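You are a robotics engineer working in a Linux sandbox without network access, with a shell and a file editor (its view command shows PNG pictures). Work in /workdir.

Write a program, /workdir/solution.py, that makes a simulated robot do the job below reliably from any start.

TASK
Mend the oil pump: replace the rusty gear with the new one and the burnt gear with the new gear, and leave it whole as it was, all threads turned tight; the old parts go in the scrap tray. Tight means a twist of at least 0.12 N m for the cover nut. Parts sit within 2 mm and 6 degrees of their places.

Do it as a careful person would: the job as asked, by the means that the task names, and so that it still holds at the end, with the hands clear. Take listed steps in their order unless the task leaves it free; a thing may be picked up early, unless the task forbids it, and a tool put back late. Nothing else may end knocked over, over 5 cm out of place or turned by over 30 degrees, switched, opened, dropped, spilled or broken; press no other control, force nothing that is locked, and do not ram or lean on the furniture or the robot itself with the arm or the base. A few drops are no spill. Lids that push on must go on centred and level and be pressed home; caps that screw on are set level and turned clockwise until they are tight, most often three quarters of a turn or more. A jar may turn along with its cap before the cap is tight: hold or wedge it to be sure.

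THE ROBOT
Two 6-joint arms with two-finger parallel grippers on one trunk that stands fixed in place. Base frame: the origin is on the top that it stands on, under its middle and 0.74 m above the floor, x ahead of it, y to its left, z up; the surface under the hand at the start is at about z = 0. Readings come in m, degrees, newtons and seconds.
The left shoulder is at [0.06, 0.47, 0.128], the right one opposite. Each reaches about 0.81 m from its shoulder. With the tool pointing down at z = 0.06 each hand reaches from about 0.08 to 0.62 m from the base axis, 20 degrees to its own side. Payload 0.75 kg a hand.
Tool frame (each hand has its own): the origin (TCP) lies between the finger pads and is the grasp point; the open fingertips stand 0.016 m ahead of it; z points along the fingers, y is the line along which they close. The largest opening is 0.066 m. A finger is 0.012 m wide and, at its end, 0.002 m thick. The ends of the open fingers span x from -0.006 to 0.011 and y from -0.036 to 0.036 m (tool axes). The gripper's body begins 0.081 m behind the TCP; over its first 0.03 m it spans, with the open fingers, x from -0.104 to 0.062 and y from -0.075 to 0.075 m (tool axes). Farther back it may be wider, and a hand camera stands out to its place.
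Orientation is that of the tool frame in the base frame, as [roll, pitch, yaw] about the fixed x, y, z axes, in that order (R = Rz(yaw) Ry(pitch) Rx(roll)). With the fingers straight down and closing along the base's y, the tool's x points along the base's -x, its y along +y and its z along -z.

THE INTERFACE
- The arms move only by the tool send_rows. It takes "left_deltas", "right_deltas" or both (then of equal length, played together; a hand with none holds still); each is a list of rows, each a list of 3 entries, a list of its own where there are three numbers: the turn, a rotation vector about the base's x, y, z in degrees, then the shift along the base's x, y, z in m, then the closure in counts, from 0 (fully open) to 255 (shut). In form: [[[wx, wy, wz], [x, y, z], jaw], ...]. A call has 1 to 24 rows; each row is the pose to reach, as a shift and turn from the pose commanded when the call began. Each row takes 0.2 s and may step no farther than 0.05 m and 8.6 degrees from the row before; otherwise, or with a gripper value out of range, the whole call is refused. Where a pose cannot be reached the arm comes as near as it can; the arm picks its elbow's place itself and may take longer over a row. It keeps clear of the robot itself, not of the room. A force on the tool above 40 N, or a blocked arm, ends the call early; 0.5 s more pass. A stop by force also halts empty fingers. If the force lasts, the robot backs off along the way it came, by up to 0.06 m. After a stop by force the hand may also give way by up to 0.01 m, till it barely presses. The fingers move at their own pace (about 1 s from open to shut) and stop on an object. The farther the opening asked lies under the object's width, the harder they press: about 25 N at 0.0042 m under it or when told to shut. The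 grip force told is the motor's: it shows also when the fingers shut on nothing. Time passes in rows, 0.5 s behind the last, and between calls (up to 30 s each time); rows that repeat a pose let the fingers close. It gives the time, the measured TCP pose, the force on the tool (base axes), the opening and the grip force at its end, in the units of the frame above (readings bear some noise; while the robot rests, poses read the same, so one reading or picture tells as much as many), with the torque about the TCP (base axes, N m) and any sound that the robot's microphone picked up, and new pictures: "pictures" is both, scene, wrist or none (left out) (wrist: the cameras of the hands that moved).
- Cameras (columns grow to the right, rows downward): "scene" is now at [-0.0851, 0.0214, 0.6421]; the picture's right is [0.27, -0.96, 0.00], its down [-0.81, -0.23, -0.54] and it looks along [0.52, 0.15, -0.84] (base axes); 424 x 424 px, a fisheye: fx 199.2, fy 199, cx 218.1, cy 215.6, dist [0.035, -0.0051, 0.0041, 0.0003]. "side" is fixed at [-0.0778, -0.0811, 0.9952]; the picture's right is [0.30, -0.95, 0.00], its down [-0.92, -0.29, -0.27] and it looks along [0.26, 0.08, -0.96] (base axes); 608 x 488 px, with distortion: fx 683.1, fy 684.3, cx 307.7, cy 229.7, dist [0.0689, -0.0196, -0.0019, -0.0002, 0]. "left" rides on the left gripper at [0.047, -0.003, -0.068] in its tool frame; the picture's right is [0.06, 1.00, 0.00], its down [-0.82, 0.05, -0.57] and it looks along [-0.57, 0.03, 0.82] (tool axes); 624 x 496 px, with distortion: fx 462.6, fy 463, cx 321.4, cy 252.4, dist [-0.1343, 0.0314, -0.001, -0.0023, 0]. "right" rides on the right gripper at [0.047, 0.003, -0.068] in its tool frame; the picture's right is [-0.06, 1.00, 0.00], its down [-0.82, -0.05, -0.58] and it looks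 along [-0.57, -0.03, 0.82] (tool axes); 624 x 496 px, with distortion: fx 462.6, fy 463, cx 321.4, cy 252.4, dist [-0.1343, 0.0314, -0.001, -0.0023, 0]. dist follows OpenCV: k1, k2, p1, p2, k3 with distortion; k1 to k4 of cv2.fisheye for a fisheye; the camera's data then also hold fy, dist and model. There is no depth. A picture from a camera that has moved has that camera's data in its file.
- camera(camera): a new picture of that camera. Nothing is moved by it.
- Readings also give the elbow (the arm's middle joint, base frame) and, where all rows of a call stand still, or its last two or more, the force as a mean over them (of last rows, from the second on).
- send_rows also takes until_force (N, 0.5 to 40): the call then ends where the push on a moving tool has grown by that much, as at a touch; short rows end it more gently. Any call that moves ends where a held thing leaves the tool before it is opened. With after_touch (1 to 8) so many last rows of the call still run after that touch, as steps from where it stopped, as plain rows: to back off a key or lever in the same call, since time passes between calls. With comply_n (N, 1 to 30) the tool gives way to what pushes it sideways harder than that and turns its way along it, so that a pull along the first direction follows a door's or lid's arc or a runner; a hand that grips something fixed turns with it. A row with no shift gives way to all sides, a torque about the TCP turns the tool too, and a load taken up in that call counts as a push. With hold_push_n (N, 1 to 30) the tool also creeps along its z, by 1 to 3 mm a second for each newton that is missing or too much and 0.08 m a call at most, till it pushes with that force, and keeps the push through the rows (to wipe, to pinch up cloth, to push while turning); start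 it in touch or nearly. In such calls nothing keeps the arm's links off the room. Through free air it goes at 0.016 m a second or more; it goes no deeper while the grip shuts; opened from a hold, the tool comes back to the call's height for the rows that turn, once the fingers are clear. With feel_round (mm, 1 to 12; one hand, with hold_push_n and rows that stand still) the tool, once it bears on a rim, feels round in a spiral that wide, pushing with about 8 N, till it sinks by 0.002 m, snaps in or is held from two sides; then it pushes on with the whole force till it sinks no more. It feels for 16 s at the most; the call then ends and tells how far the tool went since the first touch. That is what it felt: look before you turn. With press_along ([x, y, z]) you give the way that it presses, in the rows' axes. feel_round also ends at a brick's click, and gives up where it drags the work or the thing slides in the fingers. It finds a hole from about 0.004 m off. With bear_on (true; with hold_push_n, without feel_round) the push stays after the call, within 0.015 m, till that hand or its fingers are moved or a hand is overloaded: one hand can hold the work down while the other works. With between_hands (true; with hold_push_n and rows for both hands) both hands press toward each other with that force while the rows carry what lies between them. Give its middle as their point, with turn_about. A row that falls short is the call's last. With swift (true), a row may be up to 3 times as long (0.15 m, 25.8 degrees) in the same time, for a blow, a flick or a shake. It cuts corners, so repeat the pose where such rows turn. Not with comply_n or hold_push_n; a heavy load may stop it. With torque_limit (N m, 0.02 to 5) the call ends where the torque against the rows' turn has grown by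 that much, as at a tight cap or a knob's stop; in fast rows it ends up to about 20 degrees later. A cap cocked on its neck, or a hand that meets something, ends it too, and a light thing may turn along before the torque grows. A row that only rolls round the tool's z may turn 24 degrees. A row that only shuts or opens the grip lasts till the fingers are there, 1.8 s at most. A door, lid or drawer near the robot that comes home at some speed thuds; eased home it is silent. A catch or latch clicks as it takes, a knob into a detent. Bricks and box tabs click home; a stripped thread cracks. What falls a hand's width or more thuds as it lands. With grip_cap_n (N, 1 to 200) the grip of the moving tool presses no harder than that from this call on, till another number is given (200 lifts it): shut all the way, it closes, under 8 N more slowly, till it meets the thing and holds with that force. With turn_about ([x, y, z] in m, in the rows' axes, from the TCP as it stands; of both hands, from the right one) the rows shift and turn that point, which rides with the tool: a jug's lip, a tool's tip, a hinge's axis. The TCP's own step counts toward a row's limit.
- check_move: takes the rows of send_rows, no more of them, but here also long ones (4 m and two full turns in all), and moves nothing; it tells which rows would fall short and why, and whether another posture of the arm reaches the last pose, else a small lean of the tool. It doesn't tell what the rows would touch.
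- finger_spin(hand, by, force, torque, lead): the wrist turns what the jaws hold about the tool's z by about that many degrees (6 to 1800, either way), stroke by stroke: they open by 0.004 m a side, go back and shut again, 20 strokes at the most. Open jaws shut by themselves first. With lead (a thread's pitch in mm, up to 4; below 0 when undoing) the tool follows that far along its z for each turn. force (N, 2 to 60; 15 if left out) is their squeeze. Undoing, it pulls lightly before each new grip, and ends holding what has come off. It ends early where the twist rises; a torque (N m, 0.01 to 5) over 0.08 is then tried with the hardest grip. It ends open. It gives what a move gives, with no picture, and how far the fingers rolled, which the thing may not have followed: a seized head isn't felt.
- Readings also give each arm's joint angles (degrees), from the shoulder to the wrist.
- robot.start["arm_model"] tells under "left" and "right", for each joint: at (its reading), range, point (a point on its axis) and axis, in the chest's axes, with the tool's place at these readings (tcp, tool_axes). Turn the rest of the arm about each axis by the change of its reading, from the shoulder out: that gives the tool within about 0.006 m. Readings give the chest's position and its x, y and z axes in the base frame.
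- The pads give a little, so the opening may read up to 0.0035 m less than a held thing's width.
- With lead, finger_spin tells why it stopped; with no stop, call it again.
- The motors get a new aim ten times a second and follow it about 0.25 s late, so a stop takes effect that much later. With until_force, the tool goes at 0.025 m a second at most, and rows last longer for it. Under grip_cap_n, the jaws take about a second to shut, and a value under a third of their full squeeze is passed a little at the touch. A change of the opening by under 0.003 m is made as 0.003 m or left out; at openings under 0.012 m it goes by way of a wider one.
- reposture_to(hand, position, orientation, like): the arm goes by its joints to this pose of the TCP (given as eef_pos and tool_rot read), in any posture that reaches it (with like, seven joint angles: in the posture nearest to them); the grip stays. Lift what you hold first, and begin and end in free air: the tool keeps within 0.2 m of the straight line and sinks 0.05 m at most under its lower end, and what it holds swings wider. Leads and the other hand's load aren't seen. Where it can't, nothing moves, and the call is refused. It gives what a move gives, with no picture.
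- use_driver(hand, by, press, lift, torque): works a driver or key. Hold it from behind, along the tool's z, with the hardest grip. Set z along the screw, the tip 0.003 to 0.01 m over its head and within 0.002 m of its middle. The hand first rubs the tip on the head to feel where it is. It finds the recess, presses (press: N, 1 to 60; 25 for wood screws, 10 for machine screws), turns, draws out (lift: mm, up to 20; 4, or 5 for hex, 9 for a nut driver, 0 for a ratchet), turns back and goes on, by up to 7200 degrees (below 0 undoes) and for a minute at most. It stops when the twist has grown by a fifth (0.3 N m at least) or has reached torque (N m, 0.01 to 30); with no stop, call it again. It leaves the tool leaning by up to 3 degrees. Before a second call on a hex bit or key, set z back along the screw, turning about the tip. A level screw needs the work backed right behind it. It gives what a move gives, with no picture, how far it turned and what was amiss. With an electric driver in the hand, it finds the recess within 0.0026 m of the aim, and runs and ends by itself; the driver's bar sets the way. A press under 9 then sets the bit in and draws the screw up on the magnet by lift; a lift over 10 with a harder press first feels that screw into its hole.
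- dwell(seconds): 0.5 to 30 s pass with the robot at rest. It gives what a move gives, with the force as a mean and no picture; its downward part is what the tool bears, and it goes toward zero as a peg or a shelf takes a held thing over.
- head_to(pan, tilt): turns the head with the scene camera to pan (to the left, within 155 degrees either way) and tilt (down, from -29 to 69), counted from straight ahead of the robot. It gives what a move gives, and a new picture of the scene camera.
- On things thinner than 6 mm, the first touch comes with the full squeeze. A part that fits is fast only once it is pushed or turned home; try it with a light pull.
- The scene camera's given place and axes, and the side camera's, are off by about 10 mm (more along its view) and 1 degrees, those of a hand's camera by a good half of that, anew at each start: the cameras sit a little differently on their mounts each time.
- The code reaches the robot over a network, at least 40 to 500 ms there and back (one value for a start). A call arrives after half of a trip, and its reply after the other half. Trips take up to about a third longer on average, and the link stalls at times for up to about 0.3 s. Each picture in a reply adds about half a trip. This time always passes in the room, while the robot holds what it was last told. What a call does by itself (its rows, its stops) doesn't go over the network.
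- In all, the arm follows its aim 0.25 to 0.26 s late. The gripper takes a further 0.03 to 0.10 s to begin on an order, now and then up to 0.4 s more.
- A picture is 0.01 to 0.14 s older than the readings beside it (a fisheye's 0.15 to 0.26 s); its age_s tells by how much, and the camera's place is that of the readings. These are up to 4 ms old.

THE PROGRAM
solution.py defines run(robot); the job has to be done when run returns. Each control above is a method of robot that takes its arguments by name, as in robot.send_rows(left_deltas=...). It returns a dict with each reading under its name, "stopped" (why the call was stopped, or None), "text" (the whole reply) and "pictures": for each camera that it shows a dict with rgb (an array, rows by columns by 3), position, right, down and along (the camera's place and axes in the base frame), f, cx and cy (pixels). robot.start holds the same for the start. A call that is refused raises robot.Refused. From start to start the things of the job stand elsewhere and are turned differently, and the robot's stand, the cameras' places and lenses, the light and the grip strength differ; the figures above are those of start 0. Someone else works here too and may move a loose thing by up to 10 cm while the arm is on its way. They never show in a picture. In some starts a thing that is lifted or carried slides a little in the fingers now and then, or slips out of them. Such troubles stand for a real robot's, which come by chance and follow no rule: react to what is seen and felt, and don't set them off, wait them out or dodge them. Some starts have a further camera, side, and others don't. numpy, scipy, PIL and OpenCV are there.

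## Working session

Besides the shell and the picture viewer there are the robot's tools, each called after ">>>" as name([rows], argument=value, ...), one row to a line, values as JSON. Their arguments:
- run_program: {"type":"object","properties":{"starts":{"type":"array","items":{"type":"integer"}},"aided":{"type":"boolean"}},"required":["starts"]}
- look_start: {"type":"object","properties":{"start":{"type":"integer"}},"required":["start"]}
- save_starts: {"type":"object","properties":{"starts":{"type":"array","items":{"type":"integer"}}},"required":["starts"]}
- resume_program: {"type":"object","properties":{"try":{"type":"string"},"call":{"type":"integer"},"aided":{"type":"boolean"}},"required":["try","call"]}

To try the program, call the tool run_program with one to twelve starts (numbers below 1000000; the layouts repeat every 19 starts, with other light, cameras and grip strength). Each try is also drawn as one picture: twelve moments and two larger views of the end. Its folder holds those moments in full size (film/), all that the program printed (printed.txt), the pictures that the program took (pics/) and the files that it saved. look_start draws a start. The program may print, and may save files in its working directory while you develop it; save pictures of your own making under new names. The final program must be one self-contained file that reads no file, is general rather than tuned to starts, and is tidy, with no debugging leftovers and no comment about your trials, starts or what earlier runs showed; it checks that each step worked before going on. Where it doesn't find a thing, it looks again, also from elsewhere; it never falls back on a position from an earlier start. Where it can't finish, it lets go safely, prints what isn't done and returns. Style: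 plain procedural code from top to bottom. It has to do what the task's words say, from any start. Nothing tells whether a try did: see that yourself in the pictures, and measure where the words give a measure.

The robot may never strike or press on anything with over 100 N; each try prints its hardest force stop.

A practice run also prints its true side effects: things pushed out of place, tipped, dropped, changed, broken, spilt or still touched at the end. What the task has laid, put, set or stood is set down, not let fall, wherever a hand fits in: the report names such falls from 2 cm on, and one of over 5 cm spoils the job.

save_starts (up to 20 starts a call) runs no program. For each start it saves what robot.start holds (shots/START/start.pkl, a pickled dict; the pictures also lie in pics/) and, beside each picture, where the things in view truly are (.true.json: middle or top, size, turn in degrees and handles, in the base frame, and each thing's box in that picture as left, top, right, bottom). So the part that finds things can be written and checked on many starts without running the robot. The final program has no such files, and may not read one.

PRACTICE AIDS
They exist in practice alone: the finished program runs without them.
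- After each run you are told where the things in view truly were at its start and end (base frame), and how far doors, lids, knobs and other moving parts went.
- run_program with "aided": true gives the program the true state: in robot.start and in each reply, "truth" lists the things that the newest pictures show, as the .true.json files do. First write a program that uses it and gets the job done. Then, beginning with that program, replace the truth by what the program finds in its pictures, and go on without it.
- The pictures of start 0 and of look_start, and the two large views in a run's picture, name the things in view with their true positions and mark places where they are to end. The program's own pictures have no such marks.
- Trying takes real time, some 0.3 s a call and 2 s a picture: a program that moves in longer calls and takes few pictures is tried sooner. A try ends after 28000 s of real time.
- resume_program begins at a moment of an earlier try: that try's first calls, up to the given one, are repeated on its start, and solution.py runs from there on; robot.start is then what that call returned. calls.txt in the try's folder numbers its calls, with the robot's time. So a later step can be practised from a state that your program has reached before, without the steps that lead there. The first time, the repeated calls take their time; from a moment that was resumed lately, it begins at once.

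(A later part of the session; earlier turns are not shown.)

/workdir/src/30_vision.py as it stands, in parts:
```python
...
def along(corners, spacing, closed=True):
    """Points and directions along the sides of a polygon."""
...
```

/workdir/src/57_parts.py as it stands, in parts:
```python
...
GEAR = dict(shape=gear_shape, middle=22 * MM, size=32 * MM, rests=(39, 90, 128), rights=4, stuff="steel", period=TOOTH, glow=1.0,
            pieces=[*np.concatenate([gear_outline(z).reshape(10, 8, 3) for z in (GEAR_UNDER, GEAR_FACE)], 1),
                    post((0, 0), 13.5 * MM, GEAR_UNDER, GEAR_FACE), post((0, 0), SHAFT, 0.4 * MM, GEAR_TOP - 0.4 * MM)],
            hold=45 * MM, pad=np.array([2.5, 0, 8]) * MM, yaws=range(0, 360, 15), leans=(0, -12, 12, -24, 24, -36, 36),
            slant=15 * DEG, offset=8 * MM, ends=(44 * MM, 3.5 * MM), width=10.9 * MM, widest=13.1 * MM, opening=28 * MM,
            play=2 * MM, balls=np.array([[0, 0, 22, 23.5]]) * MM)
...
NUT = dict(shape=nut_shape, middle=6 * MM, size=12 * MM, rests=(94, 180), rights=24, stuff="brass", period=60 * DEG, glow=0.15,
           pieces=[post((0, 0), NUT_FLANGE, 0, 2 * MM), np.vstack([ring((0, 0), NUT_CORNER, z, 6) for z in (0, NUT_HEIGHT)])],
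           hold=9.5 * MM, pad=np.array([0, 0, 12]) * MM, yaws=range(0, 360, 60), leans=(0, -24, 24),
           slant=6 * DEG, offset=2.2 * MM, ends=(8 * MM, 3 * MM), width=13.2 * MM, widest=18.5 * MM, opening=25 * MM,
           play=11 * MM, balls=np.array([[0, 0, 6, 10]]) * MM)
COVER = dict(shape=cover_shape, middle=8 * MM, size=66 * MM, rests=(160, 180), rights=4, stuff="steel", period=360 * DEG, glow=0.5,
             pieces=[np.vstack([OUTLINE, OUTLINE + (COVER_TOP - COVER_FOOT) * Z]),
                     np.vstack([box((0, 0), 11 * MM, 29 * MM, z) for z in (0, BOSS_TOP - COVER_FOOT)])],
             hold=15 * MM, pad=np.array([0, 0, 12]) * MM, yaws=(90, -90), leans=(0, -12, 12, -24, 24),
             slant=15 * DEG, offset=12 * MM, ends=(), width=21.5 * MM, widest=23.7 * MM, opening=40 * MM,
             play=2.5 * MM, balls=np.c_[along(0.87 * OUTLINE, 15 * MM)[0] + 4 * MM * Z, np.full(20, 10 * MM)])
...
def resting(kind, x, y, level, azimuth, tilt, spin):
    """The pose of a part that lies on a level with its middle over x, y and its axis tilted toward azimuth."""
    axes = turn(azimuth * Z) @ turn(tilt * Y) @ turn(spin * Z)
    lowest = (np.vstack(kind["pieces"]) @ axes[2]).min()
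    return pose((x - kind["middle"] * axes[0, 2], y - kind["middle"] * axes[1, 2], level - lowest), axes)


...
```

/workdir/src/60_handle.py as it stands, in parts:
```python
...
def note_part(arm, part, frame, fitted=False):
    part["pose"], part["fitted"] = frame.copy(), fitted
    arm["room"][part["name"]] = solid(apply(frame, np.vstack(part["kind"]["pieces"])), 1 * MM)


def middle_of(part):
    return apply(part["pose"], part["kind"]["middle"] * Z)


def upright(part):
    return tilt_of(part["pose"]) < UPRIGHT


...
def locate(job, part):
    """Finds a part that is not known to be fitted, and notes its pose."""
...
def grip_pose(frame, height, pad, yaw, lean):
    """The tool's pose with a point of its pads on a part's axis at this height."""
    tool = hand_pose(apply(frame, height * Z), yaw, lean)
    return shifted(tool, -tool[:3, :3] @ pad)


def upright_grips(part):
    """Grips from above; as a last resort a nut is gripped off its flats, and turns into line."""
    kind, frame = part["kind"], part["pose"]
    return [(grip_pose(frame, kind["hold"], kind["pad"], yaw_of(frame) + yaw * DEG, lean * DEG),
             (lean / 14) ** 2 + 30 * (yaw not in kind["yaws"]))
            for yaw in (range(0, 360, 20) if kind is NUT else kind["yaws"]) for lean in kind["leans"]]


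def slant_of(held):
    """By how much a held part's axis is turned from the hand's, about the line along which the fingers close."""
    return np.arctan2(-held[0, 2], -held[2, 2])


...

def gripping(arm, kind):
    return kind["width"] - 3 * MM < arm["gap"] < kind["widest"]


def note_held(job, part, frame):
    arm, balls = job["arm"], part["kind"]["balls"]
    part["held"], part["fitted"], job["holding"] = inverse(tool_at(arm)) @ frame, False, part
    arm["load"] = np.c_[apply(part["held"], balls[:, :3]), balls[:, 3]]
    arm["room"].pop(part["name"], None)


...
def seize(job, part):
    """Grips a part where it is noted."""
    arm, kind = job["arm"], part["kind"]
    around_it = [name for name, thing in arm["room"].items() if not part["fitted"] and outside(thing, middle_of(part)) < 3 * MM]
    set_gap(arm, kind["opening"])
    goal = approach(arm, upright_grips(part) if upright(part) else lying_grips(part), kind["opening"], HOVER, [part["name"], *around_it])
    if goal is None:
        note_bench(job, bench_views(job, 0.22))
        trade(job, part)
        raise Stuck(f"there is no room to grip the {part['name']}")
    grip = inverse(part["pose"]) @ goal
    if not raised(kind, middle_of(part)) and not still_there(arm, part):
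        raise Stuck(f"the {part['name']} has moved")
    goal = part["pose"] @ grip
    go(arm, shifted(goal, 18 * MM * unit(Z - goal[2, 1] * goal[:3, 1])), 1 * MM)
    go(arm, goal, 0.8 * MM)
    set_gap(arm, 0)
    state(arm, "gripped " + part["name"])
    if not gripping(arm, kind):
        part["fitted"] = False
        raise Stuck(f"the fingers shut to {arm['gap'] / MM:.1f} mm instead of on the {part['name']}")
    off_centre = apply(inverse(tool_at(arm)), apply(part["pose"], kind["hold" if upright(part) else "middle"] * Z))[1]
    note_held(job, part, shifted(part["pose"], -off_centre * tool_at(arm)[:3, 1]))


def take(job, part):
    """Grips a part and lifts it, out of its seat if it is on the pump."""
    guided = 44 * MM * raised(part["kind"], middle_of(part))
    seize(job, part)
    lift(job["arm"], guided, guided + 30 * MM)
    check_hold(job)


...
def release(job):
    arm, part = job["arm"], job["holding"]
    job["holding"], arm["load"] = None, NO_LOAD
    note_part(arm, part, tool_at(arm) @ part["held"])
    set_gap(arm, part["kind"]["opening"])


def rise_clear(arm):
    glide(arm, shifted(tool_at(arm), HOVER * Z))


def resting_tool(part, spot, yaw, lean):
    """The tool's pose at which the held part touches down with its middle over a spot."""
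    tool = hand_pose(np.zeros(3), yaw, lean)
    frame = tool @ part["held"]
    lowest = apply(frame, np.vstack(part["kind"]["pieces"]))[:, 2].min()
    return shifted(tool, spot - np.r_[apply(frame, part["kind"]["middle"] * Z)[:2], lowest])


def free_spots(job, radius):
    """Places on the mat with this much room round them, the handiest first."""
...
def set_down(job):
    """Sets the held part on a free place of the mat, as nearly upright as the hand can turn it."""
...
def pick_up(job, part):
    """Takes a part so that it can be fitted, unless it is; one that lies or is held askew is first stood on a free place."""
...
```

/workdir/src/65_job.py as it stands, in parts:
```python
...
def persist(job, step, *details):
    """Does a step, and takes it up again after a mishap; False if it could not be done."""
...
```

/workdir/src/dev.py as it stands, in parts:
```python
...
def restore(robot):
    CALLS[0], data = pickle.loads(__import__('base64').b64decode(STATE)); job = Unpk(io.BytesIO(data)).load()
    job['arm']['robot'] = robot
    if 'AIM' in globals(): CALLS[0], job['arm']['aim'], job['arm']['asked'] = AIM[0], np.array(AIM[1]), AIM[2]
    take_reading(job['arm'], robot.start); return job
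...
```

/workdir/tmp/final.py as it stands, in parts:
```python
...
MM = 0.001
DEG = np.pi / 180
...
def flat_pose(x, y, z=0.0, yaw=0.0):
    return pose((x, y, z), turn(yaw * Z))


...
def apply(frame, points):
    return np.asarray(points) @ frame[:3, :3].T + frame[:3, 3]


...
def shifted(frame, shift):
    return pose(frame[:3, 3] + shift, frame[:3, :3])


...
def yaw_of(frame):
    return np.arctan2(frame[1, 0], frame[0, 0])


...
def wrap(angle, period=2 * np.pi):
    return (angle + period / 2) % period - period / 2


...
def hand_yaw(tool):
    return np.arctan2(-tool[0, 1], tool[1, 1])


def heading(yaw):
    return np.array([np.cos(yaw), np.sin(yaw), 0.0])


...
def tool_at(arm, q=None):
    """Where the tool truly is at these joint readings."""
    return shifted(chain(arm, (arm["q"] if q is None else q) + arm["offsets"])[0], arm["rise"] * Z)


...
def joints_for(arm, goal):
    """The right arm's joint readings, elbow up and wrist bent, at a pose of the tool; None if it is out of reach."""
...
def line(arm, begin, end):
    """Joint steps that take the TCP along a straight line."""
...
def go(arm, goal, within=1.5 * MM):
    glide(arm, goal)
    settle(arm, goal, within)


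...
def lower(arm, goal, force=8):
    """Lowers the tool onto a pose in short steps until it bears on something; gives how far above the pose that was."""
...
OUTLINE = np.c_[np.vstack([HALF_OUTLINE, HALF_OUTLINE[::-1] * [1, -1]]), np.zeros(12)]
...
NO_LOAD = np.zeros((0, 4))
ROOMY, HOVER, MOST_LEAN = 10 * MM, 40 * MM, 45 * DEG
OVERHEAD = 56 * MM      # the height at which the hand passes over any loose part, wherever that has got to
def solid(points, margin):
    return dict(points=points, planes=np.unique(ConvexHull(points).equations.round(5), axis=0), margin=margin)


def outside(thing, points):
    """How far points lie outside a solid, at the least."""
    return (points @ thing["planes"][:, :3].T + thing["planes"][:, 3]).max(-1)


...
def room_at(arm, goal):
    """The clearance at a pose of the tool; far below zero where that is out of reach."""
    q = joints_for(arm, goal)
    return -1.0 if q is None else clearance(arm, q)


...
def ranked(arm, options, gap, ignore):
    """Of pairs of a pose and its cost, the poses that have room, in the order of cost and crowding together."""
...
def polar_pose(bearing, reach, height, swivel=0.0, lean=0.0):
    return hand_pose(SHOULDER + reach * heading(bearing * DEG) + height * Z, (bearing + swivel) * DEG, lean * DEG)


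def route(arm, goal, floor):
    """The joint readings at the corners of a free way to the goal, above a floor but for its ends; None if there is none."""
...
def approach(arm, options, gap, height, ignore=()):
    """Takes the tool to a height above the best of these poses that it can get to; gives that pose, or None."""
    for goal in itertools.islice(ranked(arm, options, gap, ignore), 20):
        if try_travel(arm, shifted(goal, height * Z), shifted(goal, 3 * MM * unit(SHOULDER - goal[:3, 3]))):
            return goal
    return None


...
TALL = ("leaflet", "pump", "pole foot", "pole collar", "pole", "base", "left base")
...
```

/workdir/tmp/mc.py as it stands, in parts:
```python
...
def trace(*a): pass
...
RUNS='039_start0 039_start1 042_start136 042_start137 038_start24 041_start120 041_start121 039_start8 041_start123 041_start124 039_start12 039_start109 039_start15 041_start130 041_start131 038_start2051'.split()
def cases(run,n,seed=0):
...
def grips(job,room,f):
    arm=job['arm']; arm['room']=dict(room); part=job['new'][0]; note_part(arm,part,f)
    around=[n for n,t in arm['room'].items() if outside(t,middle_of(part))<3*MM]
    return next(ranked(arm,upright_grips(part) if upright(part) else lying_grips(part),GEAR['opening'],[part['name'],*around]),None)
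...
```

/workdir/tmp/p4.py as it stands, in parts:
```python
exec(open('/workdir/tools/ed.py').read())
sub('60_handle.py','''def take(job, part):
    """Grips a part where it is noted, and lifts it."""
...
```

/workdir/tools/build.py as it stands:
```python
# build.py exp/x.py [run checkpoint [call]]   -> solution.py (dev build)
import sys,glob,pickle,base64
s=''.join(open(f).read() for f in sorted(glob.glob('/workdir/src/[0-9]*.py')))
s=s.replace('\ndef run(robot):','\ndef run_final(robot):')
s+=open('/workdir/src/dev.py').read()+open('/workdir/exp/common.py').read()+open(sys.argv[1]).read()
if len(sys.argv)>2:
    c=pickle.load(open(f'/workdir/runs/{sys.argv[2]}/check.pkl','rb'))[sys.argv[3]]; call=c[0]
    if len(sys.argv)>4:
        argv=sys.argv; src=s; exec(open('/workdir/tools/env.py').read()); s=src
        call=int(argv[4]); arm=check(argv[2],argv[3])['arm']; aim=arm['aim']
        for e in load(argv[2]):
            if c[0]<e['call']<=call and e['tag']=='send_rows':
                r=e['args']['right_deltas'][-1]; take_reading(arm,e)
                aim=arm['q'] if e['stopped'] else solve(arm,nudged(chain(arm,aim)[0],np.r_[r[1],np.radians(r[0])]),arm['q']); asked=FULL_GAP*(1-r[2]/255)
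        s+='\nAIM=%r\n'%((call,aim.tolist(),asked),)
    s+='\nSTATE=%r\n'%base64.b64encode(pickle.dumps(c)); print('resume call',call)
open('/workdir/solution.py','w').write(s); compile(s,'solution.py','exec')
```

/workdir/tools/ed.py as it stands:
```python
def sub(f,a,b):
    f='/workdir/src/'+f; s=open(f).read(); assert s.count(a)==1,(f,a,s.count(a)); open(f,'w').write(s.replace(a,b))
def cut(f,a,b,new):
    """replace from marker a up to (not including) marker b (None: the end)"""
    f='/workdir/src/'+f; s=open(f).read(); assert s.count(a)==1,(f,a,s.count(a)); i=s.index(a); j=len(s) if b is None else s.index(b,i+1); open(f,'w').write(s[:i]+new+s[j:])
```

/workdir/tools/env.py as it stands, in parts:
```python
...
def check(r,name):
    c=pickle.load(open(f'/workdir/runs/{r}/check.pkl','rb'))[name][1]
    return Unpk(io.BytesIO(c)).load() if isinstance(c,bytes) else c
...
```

```bash
cd /workdir && cat > tmp/mc2.py <<'E'
import sys; K=int(sys.argv[1]); N=int(sys.argv[2]); sys.argv=sys.argv[:1]; __name__='x'
exec(open('/workdir/tmp/mc.py').read())
def try_travel(arm,goal,beyond=None):
    c=route(arm,goal,OVERHEAD) or route(arm,goal,0.0) if room_at(arm,goal)>=0 else None
    if c is None: return False
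    arm['q']=c[-1]; return True
from collections import Counter; C=Counter()
for run in RUNS[K::2]:
    for i,(job,room,f,tilt) in enumerate(cases(run,N)):
        g=grips(job,room,f); arm=job['arm']; part=job['new'][0]
        if g is None or abs(g[2,1])<.05: continue
        arm['load']=NO_LOAD; arm['gap']=GEAR['opening']; arm['q']=joints_for(arm,polar_pose(40,.3,.22))
        around=[n for n,t in arm['room'].items() if outside(t,middle_of(part))<3*MM]
        g=approach(arm,lying_grips(part),GEAR['opening'],HOVER,[part['name'],*around])
        if g is None: C['no way in']+=1; print(run,i,'no way in'); continue
        arm['q']=joints_for(arm,g); arm['gap']=GEAR['width']; note_held(job,part,f); arm['q']=joints_for(arm,shifted(g,30*MM*Z))
        slant=slant_of(part['held']); ok=None
        for t in np.radians((0,GEAR['rights'],*GEAR['rests'])):
            lean=slant-np.sign(slant)*t
            for spot in free_spots(job,GEAR['size']+4*MM) if abs(lean)<MOST_LEAN+8*DEG and ok is None else ():
                if approach(arm,[(resting_tool(part,spot,y*DEG,lean),0.1*abs(wrap(y*DEG-hand_yaw(tool_at(arm))))) for y in range(0,360,20)],GEAR['opening'],OVERHEAD+4*MM) is not None: ok=t; break
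        C['no way out' if ok is None else 't%d bank%.0f->%.0f'%(tilt,10*round(np.degrees(np.arcsin(abs(g[2,1])))/10),ok/DEG)]+=1
        if ok is None: print(run,i,'no way out')
        job['holding']=None; arm['load']=NO_LOAD
print(sorted(C.items()))
E
time (python tmp/mc2.py 0 40 > tmp/m0.txt & python tmp/mc2.py 1 40 > tmp/m1.txt; wait); cat tmp/m0.txt tmp/m1.txt
cat > exp/bank.py <<'E'
plain_grips = lying_grips
FORCE = [np.sin(24 * DEG), np.sin(38 * DEG), 0, 0, 0, 0, 0, 0, 0, 0, 0, 0]
def lying_grips(part):
    least = FORCE.pop(0); options = plain_grips(part)
    return [(g, c) for g, c in options if abs(g[2, 1]) >= least] or options
def main(robot):
    job = restore(robot); arm = job['arm']
    for gear in job['new']:
        persist(job, locate, gear)
        if not upright(gear):
            def work(job): pick_up(job, gear)
            print('picked', persist(job, work)); break
    for l in LINES:
        if any(k in l for k in ('AUDIT', 'gripped', 'set down', 'TROUBLE', 'hover', 'LAG', 'CHECK')): print(l[:150])
    persist(job, let_go); persist(job, draw_back)
E
python tools/build.py exp/bank.py 039_start109 s1; grep -h "AUDIT located new" runs/039_start{109,0,12}/trace.txt | grep -v "0/0" | cut -c1-110
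```

```text
resume call 65
[511|511] AUDIT located new gear 1 at [ 116.88 -200.04 20.03] err [ 0.2 0.6 -0. ] tilt 90/90
[631|631] AUDIT located new gear 1 at [ 306.14 -225.51 21.55] err [ 0.7 -0.5 -0.5] tilt 87/87
[652|652] AUDIT located new gear 1 at [ 306.29 -225.63 21.21] err [ 0.5 -0.4 -0.2] tilt 88/87
[673|673] AUDIT located new gear 1 at [ 306.18 -225.44 21.25] err [ 0.7 -0.5 -0.2] tilt 88/87
[694|694] AUDIT located new gear 1 at [ 306.32 -225.41 20.98] err [ 0.5 -0.6 0. ] tilt 88/87
[539|539] AUDIT located new gear 1 at [ 428.99 -227.58 17.16] err [2.4 0.9 2.8] tilt 128/128
[597|597] AUDIT located new gear 1 at [ 244.26 -213.25 19.42] err [2. 0.3 0.6] tilt 90/90
[527|527] AUDIT located new gear 1 at [ 226.23 -318.23 23.04] err [-0.1 -0.2 -0. ] tilt 39/39
[626|626] AUDIT located new gear 1 at [ 205.91 -193.71 23.17] err [ 0.3 0.3 -0.2] tilt 39/39
[670|670] AUDIT located new gear 1 at [ 224.99 -198.16 22.96] err [ 0.2 -0.3 0. ] tilt 39/39Traceback (most recent call last):
  File "/workdir/tmp/mc2.py", line 20, in <module>
    for spot in free_spots(job,GEAR['size']+4*MM) if abs(lean)<MOST_LEAN+8*DEG and ok is None else ():
                ^^^^^^^^^^^^^^^^^^^^^^^^^^^^^^^^^^^^^^^^^^^^^^^^^^^^^^^^^^^^^^^^^^^^^^^^^^^^^^^^^^^^^
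  File "<string>", line 1768, in free_spots
ValueError: operands could not be broadcast together with shapes (260,350) (290,350) (260,350) 
Traceback (most recent call last):
  File "/workdir/tmp/mc2.py", line 20, in <module>
    for spot in free_spots(job,GEAR['size']+4*MM) if abs(lean)<MOST_LEAN+8*DEG and ok is None else ():
                ^^^^^^^^^^^^^^^^^^^^^^^^^^^^^^^^^^^^^^^^^^^^^^^^^^^^^^^^^^^^^^^^^^^^^^^^^^^^^^^^^^^^^
  File "<string>", line 1768, in free_spots
ValueError: operands could not be broadcast together with shapes (260,350) (290,350) (260,350) 

real	0m7.512s
user	0m9.533s
sys	0m0.092s
```

```bash
cd /workdir && sed -i "s/^        g=grips(job,room,f); arm/        job['free']=np.pad(job['free'],((290-len(job['free']),0),(0,0))); g=grips(job,room,f); arm/" tmp/mc2.py && sed -i "s/^    job = restore(robot); arm = job\['arm'\]/&; job['free'] = np.pad(job['free'], ((290 - len(job['free']), 0), (0, 0)))/" exp/bank.py && (python tmp/mc2.py 0 40 > tmp/m0.txt & python tmp/mc2.py 1 40 > tmp/m1.txt; wait); cat tmp/m0.txt tmp/m1.txt; python tools/build.py exp/bank.py 039_start109 s1
```

```text
[('t128 bank10->39', 1), ('t128 bank10->90', 2), ('t128 bank20->90', 3), ('t128 bank30->90', 3), ('t39 bank10->0', 2), ('t39 bank10->39', 1), ('t39 bank20->0', 2), ('t39 bank30->0', 3), ('t90 bank10->0', 1), ('t90 bank10->39', 1), ('t90 bank10->90', 1), ('t90 bank30->0', 2), ('t90 bank30->39', 2), ('t90 bank40->39', 1)]
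[('t128 bank10->90', 1), ('t128 bank20->128', 1), ('t128 bank20->90', 3), ('t128 bank30->90', 1), ('t39 bank10->0', 1), ('t39 bank10->39', 1), ('t39 bank20->0', 1), ('t39 bank20->39', 1), ('t39 bank30->0', 1), ('t90 bank10->0', 1), ('t90 bank10->39', 2), ('t90 bank10->90', 2), ('t90 bank30->39', 2), ('t90 bank30->90', 1), ('t90 bank40->39', 1)]
resume call 65
```

>>> resume_program(try="039_start109", call=65, aided=true)

```text
start 109: the program ran to its end; ended at 354 s after 178 calls; force stops 0; side effects: none; picture: runs/051_start109/film.png
truly, at the start (base frame, m): new gear middle [0.108, -0.198, 0.02], turned -102.0 degrees; new gear middle [0.338, -0.268, 0.026], turned -116.0 degrees; pump cover middle [0.236, -0.07, 0.061], turned -90.0 degrees; cover nut middle [0.2, -0.023, 0.063], turned -90.0 degrees; cover nut middle [0.2, -0.117, 0.063], turned -90.0 degrees; cover nut middle [0.272, -0.07, 0.063], turned -90.0 degrees; scrap tray top [0.274, 0.179, 0.004], turned -63.0 degrees; leaflet middle [0.5, -0.056, 0.133], turned -92.0 degrees; scrap tray middle [0.274, 0.179, 0.014], turned -63.0 degrees; gear rack middle [0.168, -0.282, 0.01], turned -99.0 degrees; spanner middle [0.5, -0.47, 0.004], turned -30.0 degrees
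truly, at the end (base frame, m): new gear middle [0.108, -0.198, 0.02], turned -102.0 degrees; new gear middle [0.097, -0.112, 0.026], turned 127.0 degrees; pump cover middle [0.236, -0.07, 0.061], turned -90.0 degrees; cover nut middle [0.2, -0.023, 0.063], turned -90.0 degrees; cover nut middle [0.2, -0.117, 0.063], turned -90.0 degrees; cover nut middle [0.272, -0.07, 0.063], turned -90.0 degrees; scrap tray top [0.274, 0.179, 0.004], turned -63.0 degrees; gear rack middle [0.168, -0.282, 0.01], turned -99.0 degrees; spanner middle [0.5, -0.47, 0.004], turned -30.0 degrees; scrap tray middle [0.274, 0.179, 0.014], turned -63.0 degrees
picked True
[77|12] LAG [ 0.6 1.18 -1.29 -0.24 0.7 0.78] [-5.8, 2.3, -2.8]
[83|18] LAG [ 0.09 -0.88 1.94 -0.04 0.1 0.17] [4.8, 2.3, 2.1]
[128|63] AUDIT located new gear 1 at [ 302.35 -231.73 21.95] err [ 0.4 -0.2 -0.9] tilt 90/90
[140|75] AUDIT located new gear 1 at [ 302.15 -231.76 21.58] err [ 0.6 -0.2 -0.6] tilt 90/90
[147|82] hover outline new gear 1 0.455
[158|93] gripped new gear 1 tip [ 317.74 -240.86 16.22] yaw -43.2 tilt 56.1 gap 10.9 33.000 F [1.3, 0.5, -0.4] Mz -0.070 None
[187|122] set down new gear 1 [ 108. -117. 0.] tilt 0.000 lean 40.685 height -0.404
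[197|132] AUDIT located new gear 1 at [ 105.6 -118.86 25.63] err [0.1 0.5 0.4] tilt 0/0
[201|136] hover new gear 1 0.974 111 [ 0.18 -0.04 0.35 -0. -0.02 -0.01]
[211|146] gripped new gear 1 tip [ 105.39 -118.16 38.31] yaw 90.1 tilt 0.4 gap 10.9 32.600 F [-1.4, -4.5, -0.2] Mz 0.000 None
[213|148] AUDIT held new gear 1 at [ 104.81 -123.1 55.51] err [-0.1 0.8 0.5] tilt 1/1
```

```bash
cd /workdir && python tools/build.py exp/bank.py 039_start12 s1 && cp solution.py tmp/b12.py && python tools/build.py exp/bank.py 039_start0 s1
```

```text
resume call 65
resume call 65
```

>>> resume_program(try="039_start0", call=65, aided=true)

```text
start 0: the program ran to its end; ended at 423 s after 245 calls; force stops 0; side effects: none; picture: runs/052_start0/film.png
truly, at the start (base frame, m): new gear middle [0.151, -0.031, 0.026], turned 170.0 degrees; new gear middle [0.433, -0.229, 0.02], turned 92.0 degrees; pump cover middle [0.286, -0.02, 0.061], turned -90.0 degrees; cover nut middle [0.25, 0.027, 0.063], turned -90.0 degrees; cover nut middle [0.25, -0.067, 0.063], turned -90.0 degrees; cover nut middle [0.322, -0.02, 0.063], turned -90.0 degrees; scrap tray top [0.248, 0.192, 0.004], turned -53.0 degrees; leaflet middle [0.513, 0.06, 0.133], turned -95.0 degrees; gear rack middle [0.344, -0.24, 0.01], turned -90.0 degrees; scrap tray middle [0.248, 0.192, 0.014], turned -53.0 degrees; spanner middle [0.55, -0.42, 0.004], turned -30.0 degrees
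truly, at the end (base frame, m): new gear middle [0.151, -0.031, 0.026], turned 170.0 degrees; new gear middle [0.251, -0.166, 0.026], turned -1.0 degrees; pump cover middle [0.286, -0.02, 0.061], turned -90.0 degrees; cover nut middle [0.25, 0.027, 0.063], turned -90.0 degrees; cover nut middle [0.25, -0.067, 0.063], turned -90.0 degrees; cover nut middle [0.322, -0.02, 0.063], turned -90.0 degrees; scrap tray top [0.248, 0.192, 0.004], turned -53.0 degrees; gear rack middle [0.344, -0.24, 0.01], turned -90.0 degrees; scrap tray middle [0.248, 0.192, 0.014], turned -53.0 degrees; spanner middle [0.55, -0.42, 0.004], turned -30.0 degrees
picked True
[80|15] AUDIT located new gear 1 at [ 429.01 -227.78 17.58] err [2.4 1.1 2.4] tilt 128/128
[94|29] AUDIT located new gear 1 at [ 428.88 -227.67 17.47] err [2.5 0.9 2.5] tilt 128/128
[97|32] LAG [-0.28 -0.72 0.87 0.63 -0.05 -1. ] [6.3, 1.7, -0.9]
[98|33] hover outline new gear 1 0.439
[100|35] LAG [ 0.21 0.44 -0.42 -0.86 0.19 1.11] [-4.1, -0.5, 0.4]
[110|45] gripped new gear 1 tip [ 414.66 -227.67 26.87] yaw -28.6 tilt 34.7 gap 11.1 25.300 F [-1.3, 0.4, 0.0] Mz -0.100 None
[136|71] set down new gear 1 [ 243. -168. 0.] tilt 90.000 lean 37.996 height 1.664
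[152|87] AUDIT located new gear 1 at [ 249.05 -167.99 19.38] err [1.6 0.1 0.6] tilt 90/90
[157|92] hover outline new gear 1 0.665
[168|103] gripped new gear 1 tip [ 269.06 -170.49 16.13] yaw -19.3 tilt 46.1 gap 11.1 25.300 F [-1.2, -0.1, -0.2] Mz -0.080 None
[169|104] LAG [ 0.09 -0.84 -0.67 -1.02 -0.08 1.27] [-0.2, 0.8, -6.6]
[171|106] LAG [ 0.15 -0.87 0.85 -0.15 -0.39 -1.01] [1.9, 7.0, -3.1]
[194|129] set down new gear 1 [ 243. -168. 0.] tilt 39.000 lean 40.703 height 2.478
[210|145] AUDIT located new gear 1 at [ 246.4 -171.95 22.25] err [1.3 0.1 0.8] tilt 38/39
[214|149] hover outline new gear 1 0.807
[227|162] gripped new gear 1 tip [ 259.04 -177.86 31.34] yaw -25.8 tilt 0.3 gap 11.1 24.900 F [0.9, 1.8, 0.0] Mz 0.030 None
[231|166] AUDIT held new gear 1 at [ 241.67 -166.12 84.49] err [ 1. -0.8 0.5] tilt 1/0
[252|187] set down new gear 1 [ 243. -168. 0.] tilt 0.000 lean 38.108 height 0.438
[261|196] AUDIT located new gear 1 at [ 244.78 -168.27 25.36] err [0.9 0.4 0.6] tilt 0/0
[265|200] hover new gear 1 0.993 151 [ 0.05 0.2 0.15 0.01 0.01 -0.02]
[276|211] gripped new gear 1 tip [ 246.61 -166.85 35.7 ] yaw 57.9 tilt 0.3 gap 11.1 25.500 F [-0.3, 0.2, -0.1] Mz -0.020 None
[278|213] AUDIT held new gear 1 at [ 244.18 -171.79 53.5 ] err [ 1.6 -0.1 0.5] tilt 1/1
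```

```bash
cd /workdir && cp tmp/b12.py solution.py
```

```text
(no output)
```

>>> resume_program(try="039_start12", call=65, aided=true)

```text
start 12: the program ran to its end; ended at 263 s after 150 calls; force stops 0; side effects: none; picture: runs/053_start12/film.png
truly, at the start (base frame, m): new gear middle [0.226, -0.318, 0.023], turned 83.0 degrees; new gear middle [0.104, -0.035, 0.026], turned -123.0 degrees; pump cover middle [0.236, -0.02, 0.061], turned -90.0 degrees; cover nut middle [0.2, 0.027, 0.063], turned -90.0 degrees; cover nut middle [0.2, -0.067, 0.063], turned -90.0 degrees; cover nut middle [0.272, -0.02, 0.063], turned -90.0 degrees; scrap tray top [0.142, 0.17, 0.004], turned -73.0 degrees; gear rack middle [0.295, -0.262, 0.01], turned -106.0 degrees; leaflet middle [0.472, 0.101, 0.133], turned -82.0 degrees; scrap tray middle [0.142, 0.17, 0.014], turned -73.0 degrees; spanner middle [0.5, -0.42, 0.004], turned -30.0 degrees
truly, at the end (base frame, m): new gear middle [0.217, -0.164, 0.026], turned 73.0 degrees; new gear middle [0.104, -0.035, 0.026], turned -123.0 degrees; pump cover middle [0.236, -0.02, 0.061], turned -90.0 degrees; cover nut middle [0.2, 0.027, 0.063], turned -90.0 degrees; cover nut middle [0.2, -0.067, 0.063], turned -90.0 degrees; cover nut middle [0.272, -0.02, 0.063], turned -90.0 degrees; scrap tray top [0.142, 0.17, 0.004], turned -73.0 degrees; gear rack middle [0.295, -0.262, 0.01], turned -106.0 degrees; spanner middle [0.5, -0.42, 0.004], turned -30.0 degrees; scrap tray middle [0.142, 0.17, 0.014], turned -73.0 degrees
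Trouble: the new gear 1 slipped out of the fingers.
picked True
[79|14] AUDIT located new gear 1 at [ 226.17 -318.12 23.1 ] err [-0. -0.3 -0.1] tilt 39/39
[92|27] AUDIT located new gear 1 at [ 226.07 -318.29 22.81] err [ 0.1 -0.2 0.2] tilt 39/39
[96|31] hover outline new gear 1 0.537
[106|41] gripped new gear 1 tip [ 217.1 -317.51 32.51] yaw 31.2 tilt 27.7 gap 10.8 32.000 F [0.8, 1.4, 0.1] Mz 0.030 None
[111|46] AUDIT held new gear 1 at [ 216.3 -169.29 86.4 ] err [-0.1 -0.2 -0.4] tilt 1/1
[132|67] set down new gear 1 [ 216. -168. 0.] tilt 0.000 lean -39.034 height 0.567
[141|76] AUDIT located new gear 1 at [ 217.3 -167.32 25.28] err [-0.1 -0.1 0.7] tilt 0/0
[145|80] hover new gear 1 0.987 150 [-0.15 0.04 0.78 0. -0.01 -0.01]
[157|92] gripped new gear 1 tip [ 217.54 -164.83 36.76] yaw 58.2 tilt 0.1 gap 11.0 32.200 F [0.7, 0.9, -0.5] Mz -0.040 None
[158|93] TROUBLE the new gear 1 slipped out of the fingers None
[168|103] AUDIT located new gear 1 at [ 215.95 -166.35 26.08] err [ 0.3 -0.1 -0.1] tilt 0/0
[172|107] hover new gear 1 0.987 153 [ 0.17 0.06 0.2 0. -0.02 0.06]
[183|118] gripped new gear 1 tip [ 217.61 -164.21 36.97] yaw 68.2 tilt 0.2 gap 10.8 32.300 F [2.1, 3.5, 0.3] Mz -0.070 None
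[185|120] AUDIT held new gear 1 at [ 213.48 -171.58 56.18] err [ 0.7 0.1 -0.2] tilt 1/1
```

```bash
cd /workdir && cat > tmp/mc3.py <<'E'
import sys; K=int(sys.argv[1]); N=int(sys.argv[2]); sys.argv=sys.argv[:1]; __name__='x'
exec(open('/workdir/tmp/mc.py').read())
from collections import Counter; C=Counter(); T=Counter()
for run in RUNS[K::2]:
    rng=np.random.default_rng(1); job=check(run,'s5'); arm=job['arm']; room0=dict(arm['room'])
    for part,tilts in ((job['cover'],[0]),(job['nuts'][0],[0,94]),(job['nuts'][1],[0,180]),(job['nuts'][2],[0,94])):
        kind=part['kind']; home=middle_of(part); y0=yaw_of(part['pose']); n=0; tr=0
        while n<(N if kind is COVER else N//3) and tr<3000:
            tr+=1; p=home+rng.uniform(.03,.1)*heading(rng.uniform(0,6.283)); tilt=rng.choice(tilts)
            f=flat_pose(p[0],p[1],0,y0+rng.uniform(-.6,.6)) if kind is COVER else resting(kind,p[0],p[1],0,rng.uniform(0,6.283),tilt*DEG,0)
            pts=apply(f,np.vstack(kind['pieces']) if kind is NUT else along(OUTLINE,4*MM)[0]+3*MM*Z); room={k:v for k,v in room0.items() if k!=part['name']}
            if any(outside(t,pts).min()<1*MM for t in room.values()): continue
            me=solid(apply(f,np.vstack(kind['pieces'])),0)
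            if any(outside(me,t['points']).min()<0 for t in room.values()): continue
            n+=1; arm['room']=room; note_part(arm,part,f); key=part['name'][:3]+str(tilt); T[key]+=1
            if next(ranked(arm,upright_grips(part) if upright(part) else lying_grips(part),kind['opening'],[part['name']]),None) is None:
                c=middle_of(part); d,nm=min((outside(t,c),k) for k,t in room.items() if k!=part['name'] and (kind is NUT or k in TALL)); C[key+' '+nm[:6]]+=1
                if kind is COVER: print(run[4:],(c[:2]*1e3).round(),nm,'%.0f'%(d*1e3),end='; ')
print(); print(sorted(T.items())); print(sorted(C.items()))
E
(python tmp/mc3.py 0 30 > tmp/m0.txt & python tmp/mc3.py 1 30 > tmp/m1.txt; wait); cut -c1-900 tmp/m0.txt tmp/m1.txt
```

```text
start121 [ 86. -47.] pole foot 43; 
[('cov0', 240), ('nut0', 108), ('nut180', 39), ('nut94', 93)]
[('cov0 pole f', 1), ('nut180 plate', 1), ('nut180 rack', 1), ('nut94 cover', 1), ('nut94 lump 1', 1), ('nut94 lump 2', 2), ('nut94 nut 2', 1), ('nut94 nut 3', 1), ('nut94 plate', 11), ('nut94 pole f', 1), ('nut94 rack', 4)]
start1 [  83. -115.] pole foot 87; 
[('cov0', 240), ('nut0', 123), ('nut180', 34), ('nut94', 83)]
[('cov0 pole f', 1), ('nut0 lump 0', 1), ('nut0 lump 1', 3), ('nut0 nut 3', 2), ('nut0 plate', 4), ('nut0 pole f', 1), ('nut0 rack', 3), ('nut180 plate', 1), ('nut94 cover', 4), ('nut94 lump 0', 1), ('nut94 lump 1', 3), ('nut94 nut 1', 3), ('nut94 nut 2', 2), ('nut94 plate', 12), ('nut94 rack', 3)]
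```

```bash
cd /workdir && python - <<'E'
exec(open('tools/ed.py').read())
sub('60_handle.py','''    """Grips from above; as a last resort a nut is gripped off its flats, and turns into line."""
    kind, frame = part["kind"], part["pose"]
    return [(grip_pose(frame, kind["hold"], kind["pad"], yaw_of(frame) + yaw * DEG, lean * DEG),
             (lean / 14) ** 2 + 30 * (yaw not in kind["yaws"]))
            for yaw in (range(0, 360, 20) if kind is NUT else kind["yaws"]) for lean in kind["leans"]]
''','''    kind, frame = part["kind"], part["pose"]
    return [(grip_pose(frame, kind["hold"], kind["pad"], yaw_of(frame) + yaw * DEG, lean * DEG), (lean / 14) ** 2)
            for yaw in kind["yaws"] for lean in kind["leans"]]
''')
sub('60_handle.py','''def gripping(arm, kind):''','''def pinches(nut):
    """Grips on a nut from any side, which only serve to get it out of a tight place; it turns into line as they shut."""
    height = NUT["hold" if upright(nut) else "middle"]
    return [(grip_pose(nut["pose"], height, np.array([across, 0, 11.5]) * MM, yaw * DEG, lean * DEG), 40 + abs(across - 3) + abs(lean) / 8)
            for across in (3, 0, 6) for yaw in range(0, 360, 15) for lean in (0, -15, 15, -30, 30)]


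def grips_on(part):
    """The poses of the tool at which a part can be gripped, each with a cost."""
    return (upright_grips if upright(part) else lying_grips)(part) + (pinches(part) if part["kind"] is NUT else [])


def gripping(arm, kind):''')
sub('60_handle.py','upright_grips(part) if upright(part) else lying_grips(part), kind["opening"], HOVER','grips_on(part), kind["opening"], HOVER')
E
sed -i 's/upright_grips(part) if upright(part) else lying_grips(part)/grips_on(part)/; s/if kind is COVER: print(run\[4:\],/print(run[4:],key,/' tmp/mc3.py && (python tmp/mc3.py 0 30 > tmp/m0.txt & python tmp/mc3.py 1 30 > tmp/m1.txt; wait); cut -c1-1200 tmp/m0.txt tmp/m1.txt
```

```text
start121 cov0 [ 86. -47.] pole foot 43; start15 nut180 [ 181. -197.] rack 12; start15 nut180 [ 170. -166.] plate 11; 
[('cov0', 240), ('nut0', 108), ('nut180', 39), ('nut94', 93)]
[('cov0 pole f', 1), ('nut180 plate', 1), ('nut180 rack', 1)]
start1 cov0 [  83. -115.] pole foot 87; start1 nut94 [175. -95.] lump 1 11; start1 nut0 [171. -99.] lump 1 11; start1 nut94 [ 128. -111.] lump 1 19; start1 nut0 [276. -91.] nut 3 13; start1 nut0 [ 169. -115.] lump 0 14; start1 nut0 [278. -80.] nut 3 13; start120 nut0 [  56. -169.] plate 13; start120 nut0 [  73. -169.] lump 1 12; start120 nut0 [ 45. -69.] plate 14; start120 nut0 [ 100. -168.] plate 12; start124 nut0 [ 46. -64.] pole foot 26; start2051 nut0 [ 308. -243.] rack 11; 
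[('cov0', 240), ('nut0', 123), ('nut180', 34), ('nut94', 83)]
[('cov0 pole f', 1), ('nut0 lump 0', 1), ('nut0 lump 1', 2), ('nut0 nut 3', 2), ('nut0 plate', 3), ('nut0 pole f', 1), ('nut0 rack', 1), ('nut94 lump 1', 2)]
```

```bash
cd /workdir && cat > exp/pinch.py <<'E'
plain_on = grips_on
FORCE = []
def grips_on(part):
    if not FORCE: return plain_on(part)
    want = FORCE.pop(0)
    if want == 'lean': return [(grip_pose(part['pose'], NUT['hold'], NUT['pad'], yaw_of(part['pose']) + y * DEG, 38 * DEG), 0) for y in NUT['yaws']]
    return [(g, c + abs(np.degrees(np.arcsin(min(1, abs(g[:3, 1] @ part['pose'][:3, 2])))) - want)) for g, c in pinches(part)]
def main(robot):
    job = restore(robot); arm = job['arm']; nut = job['nuts'][0]
    for want in (90, 45):
        FORCE[:] = ['lean']; locate(job, nut); take(job, nut)
        spot = next(free_spots(job, 0.04))
        goal = approach(arm, [(resting_tool(nut, spot, y * DEG, -48 * DEG), 0) for y in range(0, 360, 20)], NUT['opening'], OVERHEAD)
        go(arm, shifted(goal, 20 * MM * Z)); lower(arm, goal); release(job); rise_clear(arm)
        trace('AUDIT ---- toppled, pinch', want); FORCE[:] = [want]
        print('picked', persist(job, pick_up, nut)); set_down(job)
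    for l in LINES:
        if any(k in l for k in ('AUDIT', 'gripped', 'set down', 'TROUBLE')): print(l[:125])
    persist(job, draw_back)
E
python tools/build.py exp/pinch.py 042_start15 s2
```

```text
resume call 177
```

>>> resume_program(try="042_start15", call=177, aided=true)

```text
start 15: the program ran to its end; ended at 3807 s after 3151 calls; force stops 0; side effects: none; picture: runs/054_start15/film.png
truly, at the start (base frame, m): new gear middle [0.084, -0.224, 0.026], turned 117.0 degrees; new gear middle [0.231, -0.153, 0.026], turned 126.0 degrees; pump cover middle [0.136, -0.07, 0.061], turned -90.0 degrees; cover nut middle [0.1, -0.023, 0.063], turned -90.0 degrees; cover nut middle [0.1, -0.117, 0.063], turned -90.0 degrees; cover nut middle [0.172, -0.07, 0.063], turned -90.0 degrees; scrap tray top [0.072, 0.192, 0.004], turned -64.0 degrees; gear rack middle [0.195, -0.29, 0.01], turned -90.0 degrees; spanner middle [0.4, -0.47, 0.004], turned -30.0 degrees; leaflet middle [0.401, -0.03, 0.133], turned -94.0 degrees
truly, at the end (base frame, m): new gear middle [0.084, -0.224, 0.026], turned 117.0 degrees; new gear middle [0.231, -0.153, 0.026], turned 126.0 degrees; pump cover middle [0.136, -0.07, 0.061], turned -90.0 degrees; cover nut middle [0.019, -0.159, 0.008], turned -103.0 degrees; cover nut middle [0.1, -0.117, 0.063], turned -90.0 degrees; cover nut middle [0.172, -0.07, 0.063], turned -90.0 degrees; scrap tray top [0.072, 0.192, 0.004], turned -64.0 degrees; leaflet middle [0.401, -0.03, 0.133], turned -94.0 degrees; gear rack middle [0.195, -0.29, 0.01], turned -90.0 degrees; scrap tray middle [0.072, 0.192, 0.014], turned -64.0 degrees
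Trouble: the nut 1 cannot be gripped straight.
Trouble: the nut 1 cannot be gripped straight.
Trouble: the nut 1 cannot be gripped straight.
Trouble: the nut 1 cannot be gripped straight.
Trouble: the nut 1 cannot be gripped straight.
Trouble: the nut 1 cannot be gripped straight.
Trouble: the nut 1 cannot be gripped straight.
Trouble: the nut 1 cannot be gripped straight.
picked False
Traceback (most recent call last):
  File "solution.py", line 2254, in run
    try: main(robot)
         ~~~~^^^^^^^
  File "solution.py", line 2288, in main
    FORCE[:] = ['lean']; locate(job, nut); take(job, nut)
                                           ~~~~^^^^^^^^^^
  File "solution.py", line 1712, in take
    seize(job, part)
    ~~~~~^^^^^^^^^^^
  File "solution.py", line 1693, in seize
    raise Stuck(f"there is no room to grip the {part['name']}")
<run_path>.Stuck: there is no room to grip the nut 1
```

```bash
cd /workdir && grep -E "AUDIT|gripped|set down|lying|standing" runs/054_start15/trace.txt | head -26 | cut -c1-140
```

```text
[184|7] standing 1.000 176 -0.674 0.015
[184|7] AUDIT located nut 1 at [ 18.26 -159.63 5.83] err [-1.1 0.6 1.2] tilt 0/0
[200|23] gripped nut 1 tip [ 21.21 -160.91 5.44] yaw -0.5 tilt 38.2 gap 13.0 25.000 F [-0.2, -0.4, 0.3] Mz 0.060 None
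[222|45] AUDIT ---- toppled, pinch 90
[229|52] standing 0.295 51 1.754 0.634
[229|52] standing 0.256 45 2.301 1.305
[229|52] lying [159. 97.75 41.25] -1.435 0.892 [(5360, 94), (5195, 94), (4989, 22)]
[237|60] lying [158. 98.5 41.25] -1.935 0.864 [(10331, 94), (9384, 94), (9136, 180)]
[237|60] AUDIT located nut 1 at [ -5.09 -167.05 6.55] err [-0.7 0.9 1.5] tilt 99/100
[250|73] gripped nut 1 tip [ -3.18 -164.53 2.02] yaw 75.0 tilt 0.2 gap 12.6 24.500 F [0.1, 1.7, -0.1] Mz -0.040 None
[275|98] set down nut 1 [ 21. -162. 0.] tilt 94.000 lean 46.213 height -1.806
[284|107] standing 0.311 55 -0.299 0.021
[284|107] standing 0.331 59 0.085 3.466
[284|107] standing 0.260 46 0.026 0.017
[284|107] standing 0.367 58 -0.024 6.995
[284|107] lying [89. 99.25 30. ] 0.000 0.873 [(6529, 94), (6006, 94), (5898, 180)]
[291|114] lying [88. 99.25 30. ] 0.000 0.846 [(11502, 94), (10463, 94), (10159, 180)]
[291|114] AUDIT located nut 1 at [ 15.08 -159.02 7.91] err [-0.9 1. 0.1] tilt 99/100
[302|125] gripped nut 1 tip [ 14.8 -153.72 3.92] yaw 88.0 tilt 10.1 gap 16.6 25.100 F [0.1, 0.7, -1.3] Mz 0.010 None
[328|151] set down nut 1 [ 21. -162. 0.] tilt 94.000 lean 15.302 height -0.293
[337|160] standing 0.311 55 0.007 0.006
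[337|160] standing 0.312 55 0.362 1.531
[337|160] lying [16. 97.75 26.25] 0.000 0.871 [(6369, 94), (5885, 94), (5696, 180)]
[344|167] lying [17. 97.75 26.25] 0.000 0.839 [(11433, 94), (10564, 94), (10041, 180)]
[344|167] AUDIT located nut 1 at [ 23.04 -161.6 8.01] err [-0.9 1.6 -0. ] tilt 98/100
[360|183] gripped nut 1 tip [ 17.3 -164.22 2.63] yaw -163.2 tilt 9.9 gap 16.6 24.500 F [-1.1, 2.5, 0.3] Mz -0.030 None
```

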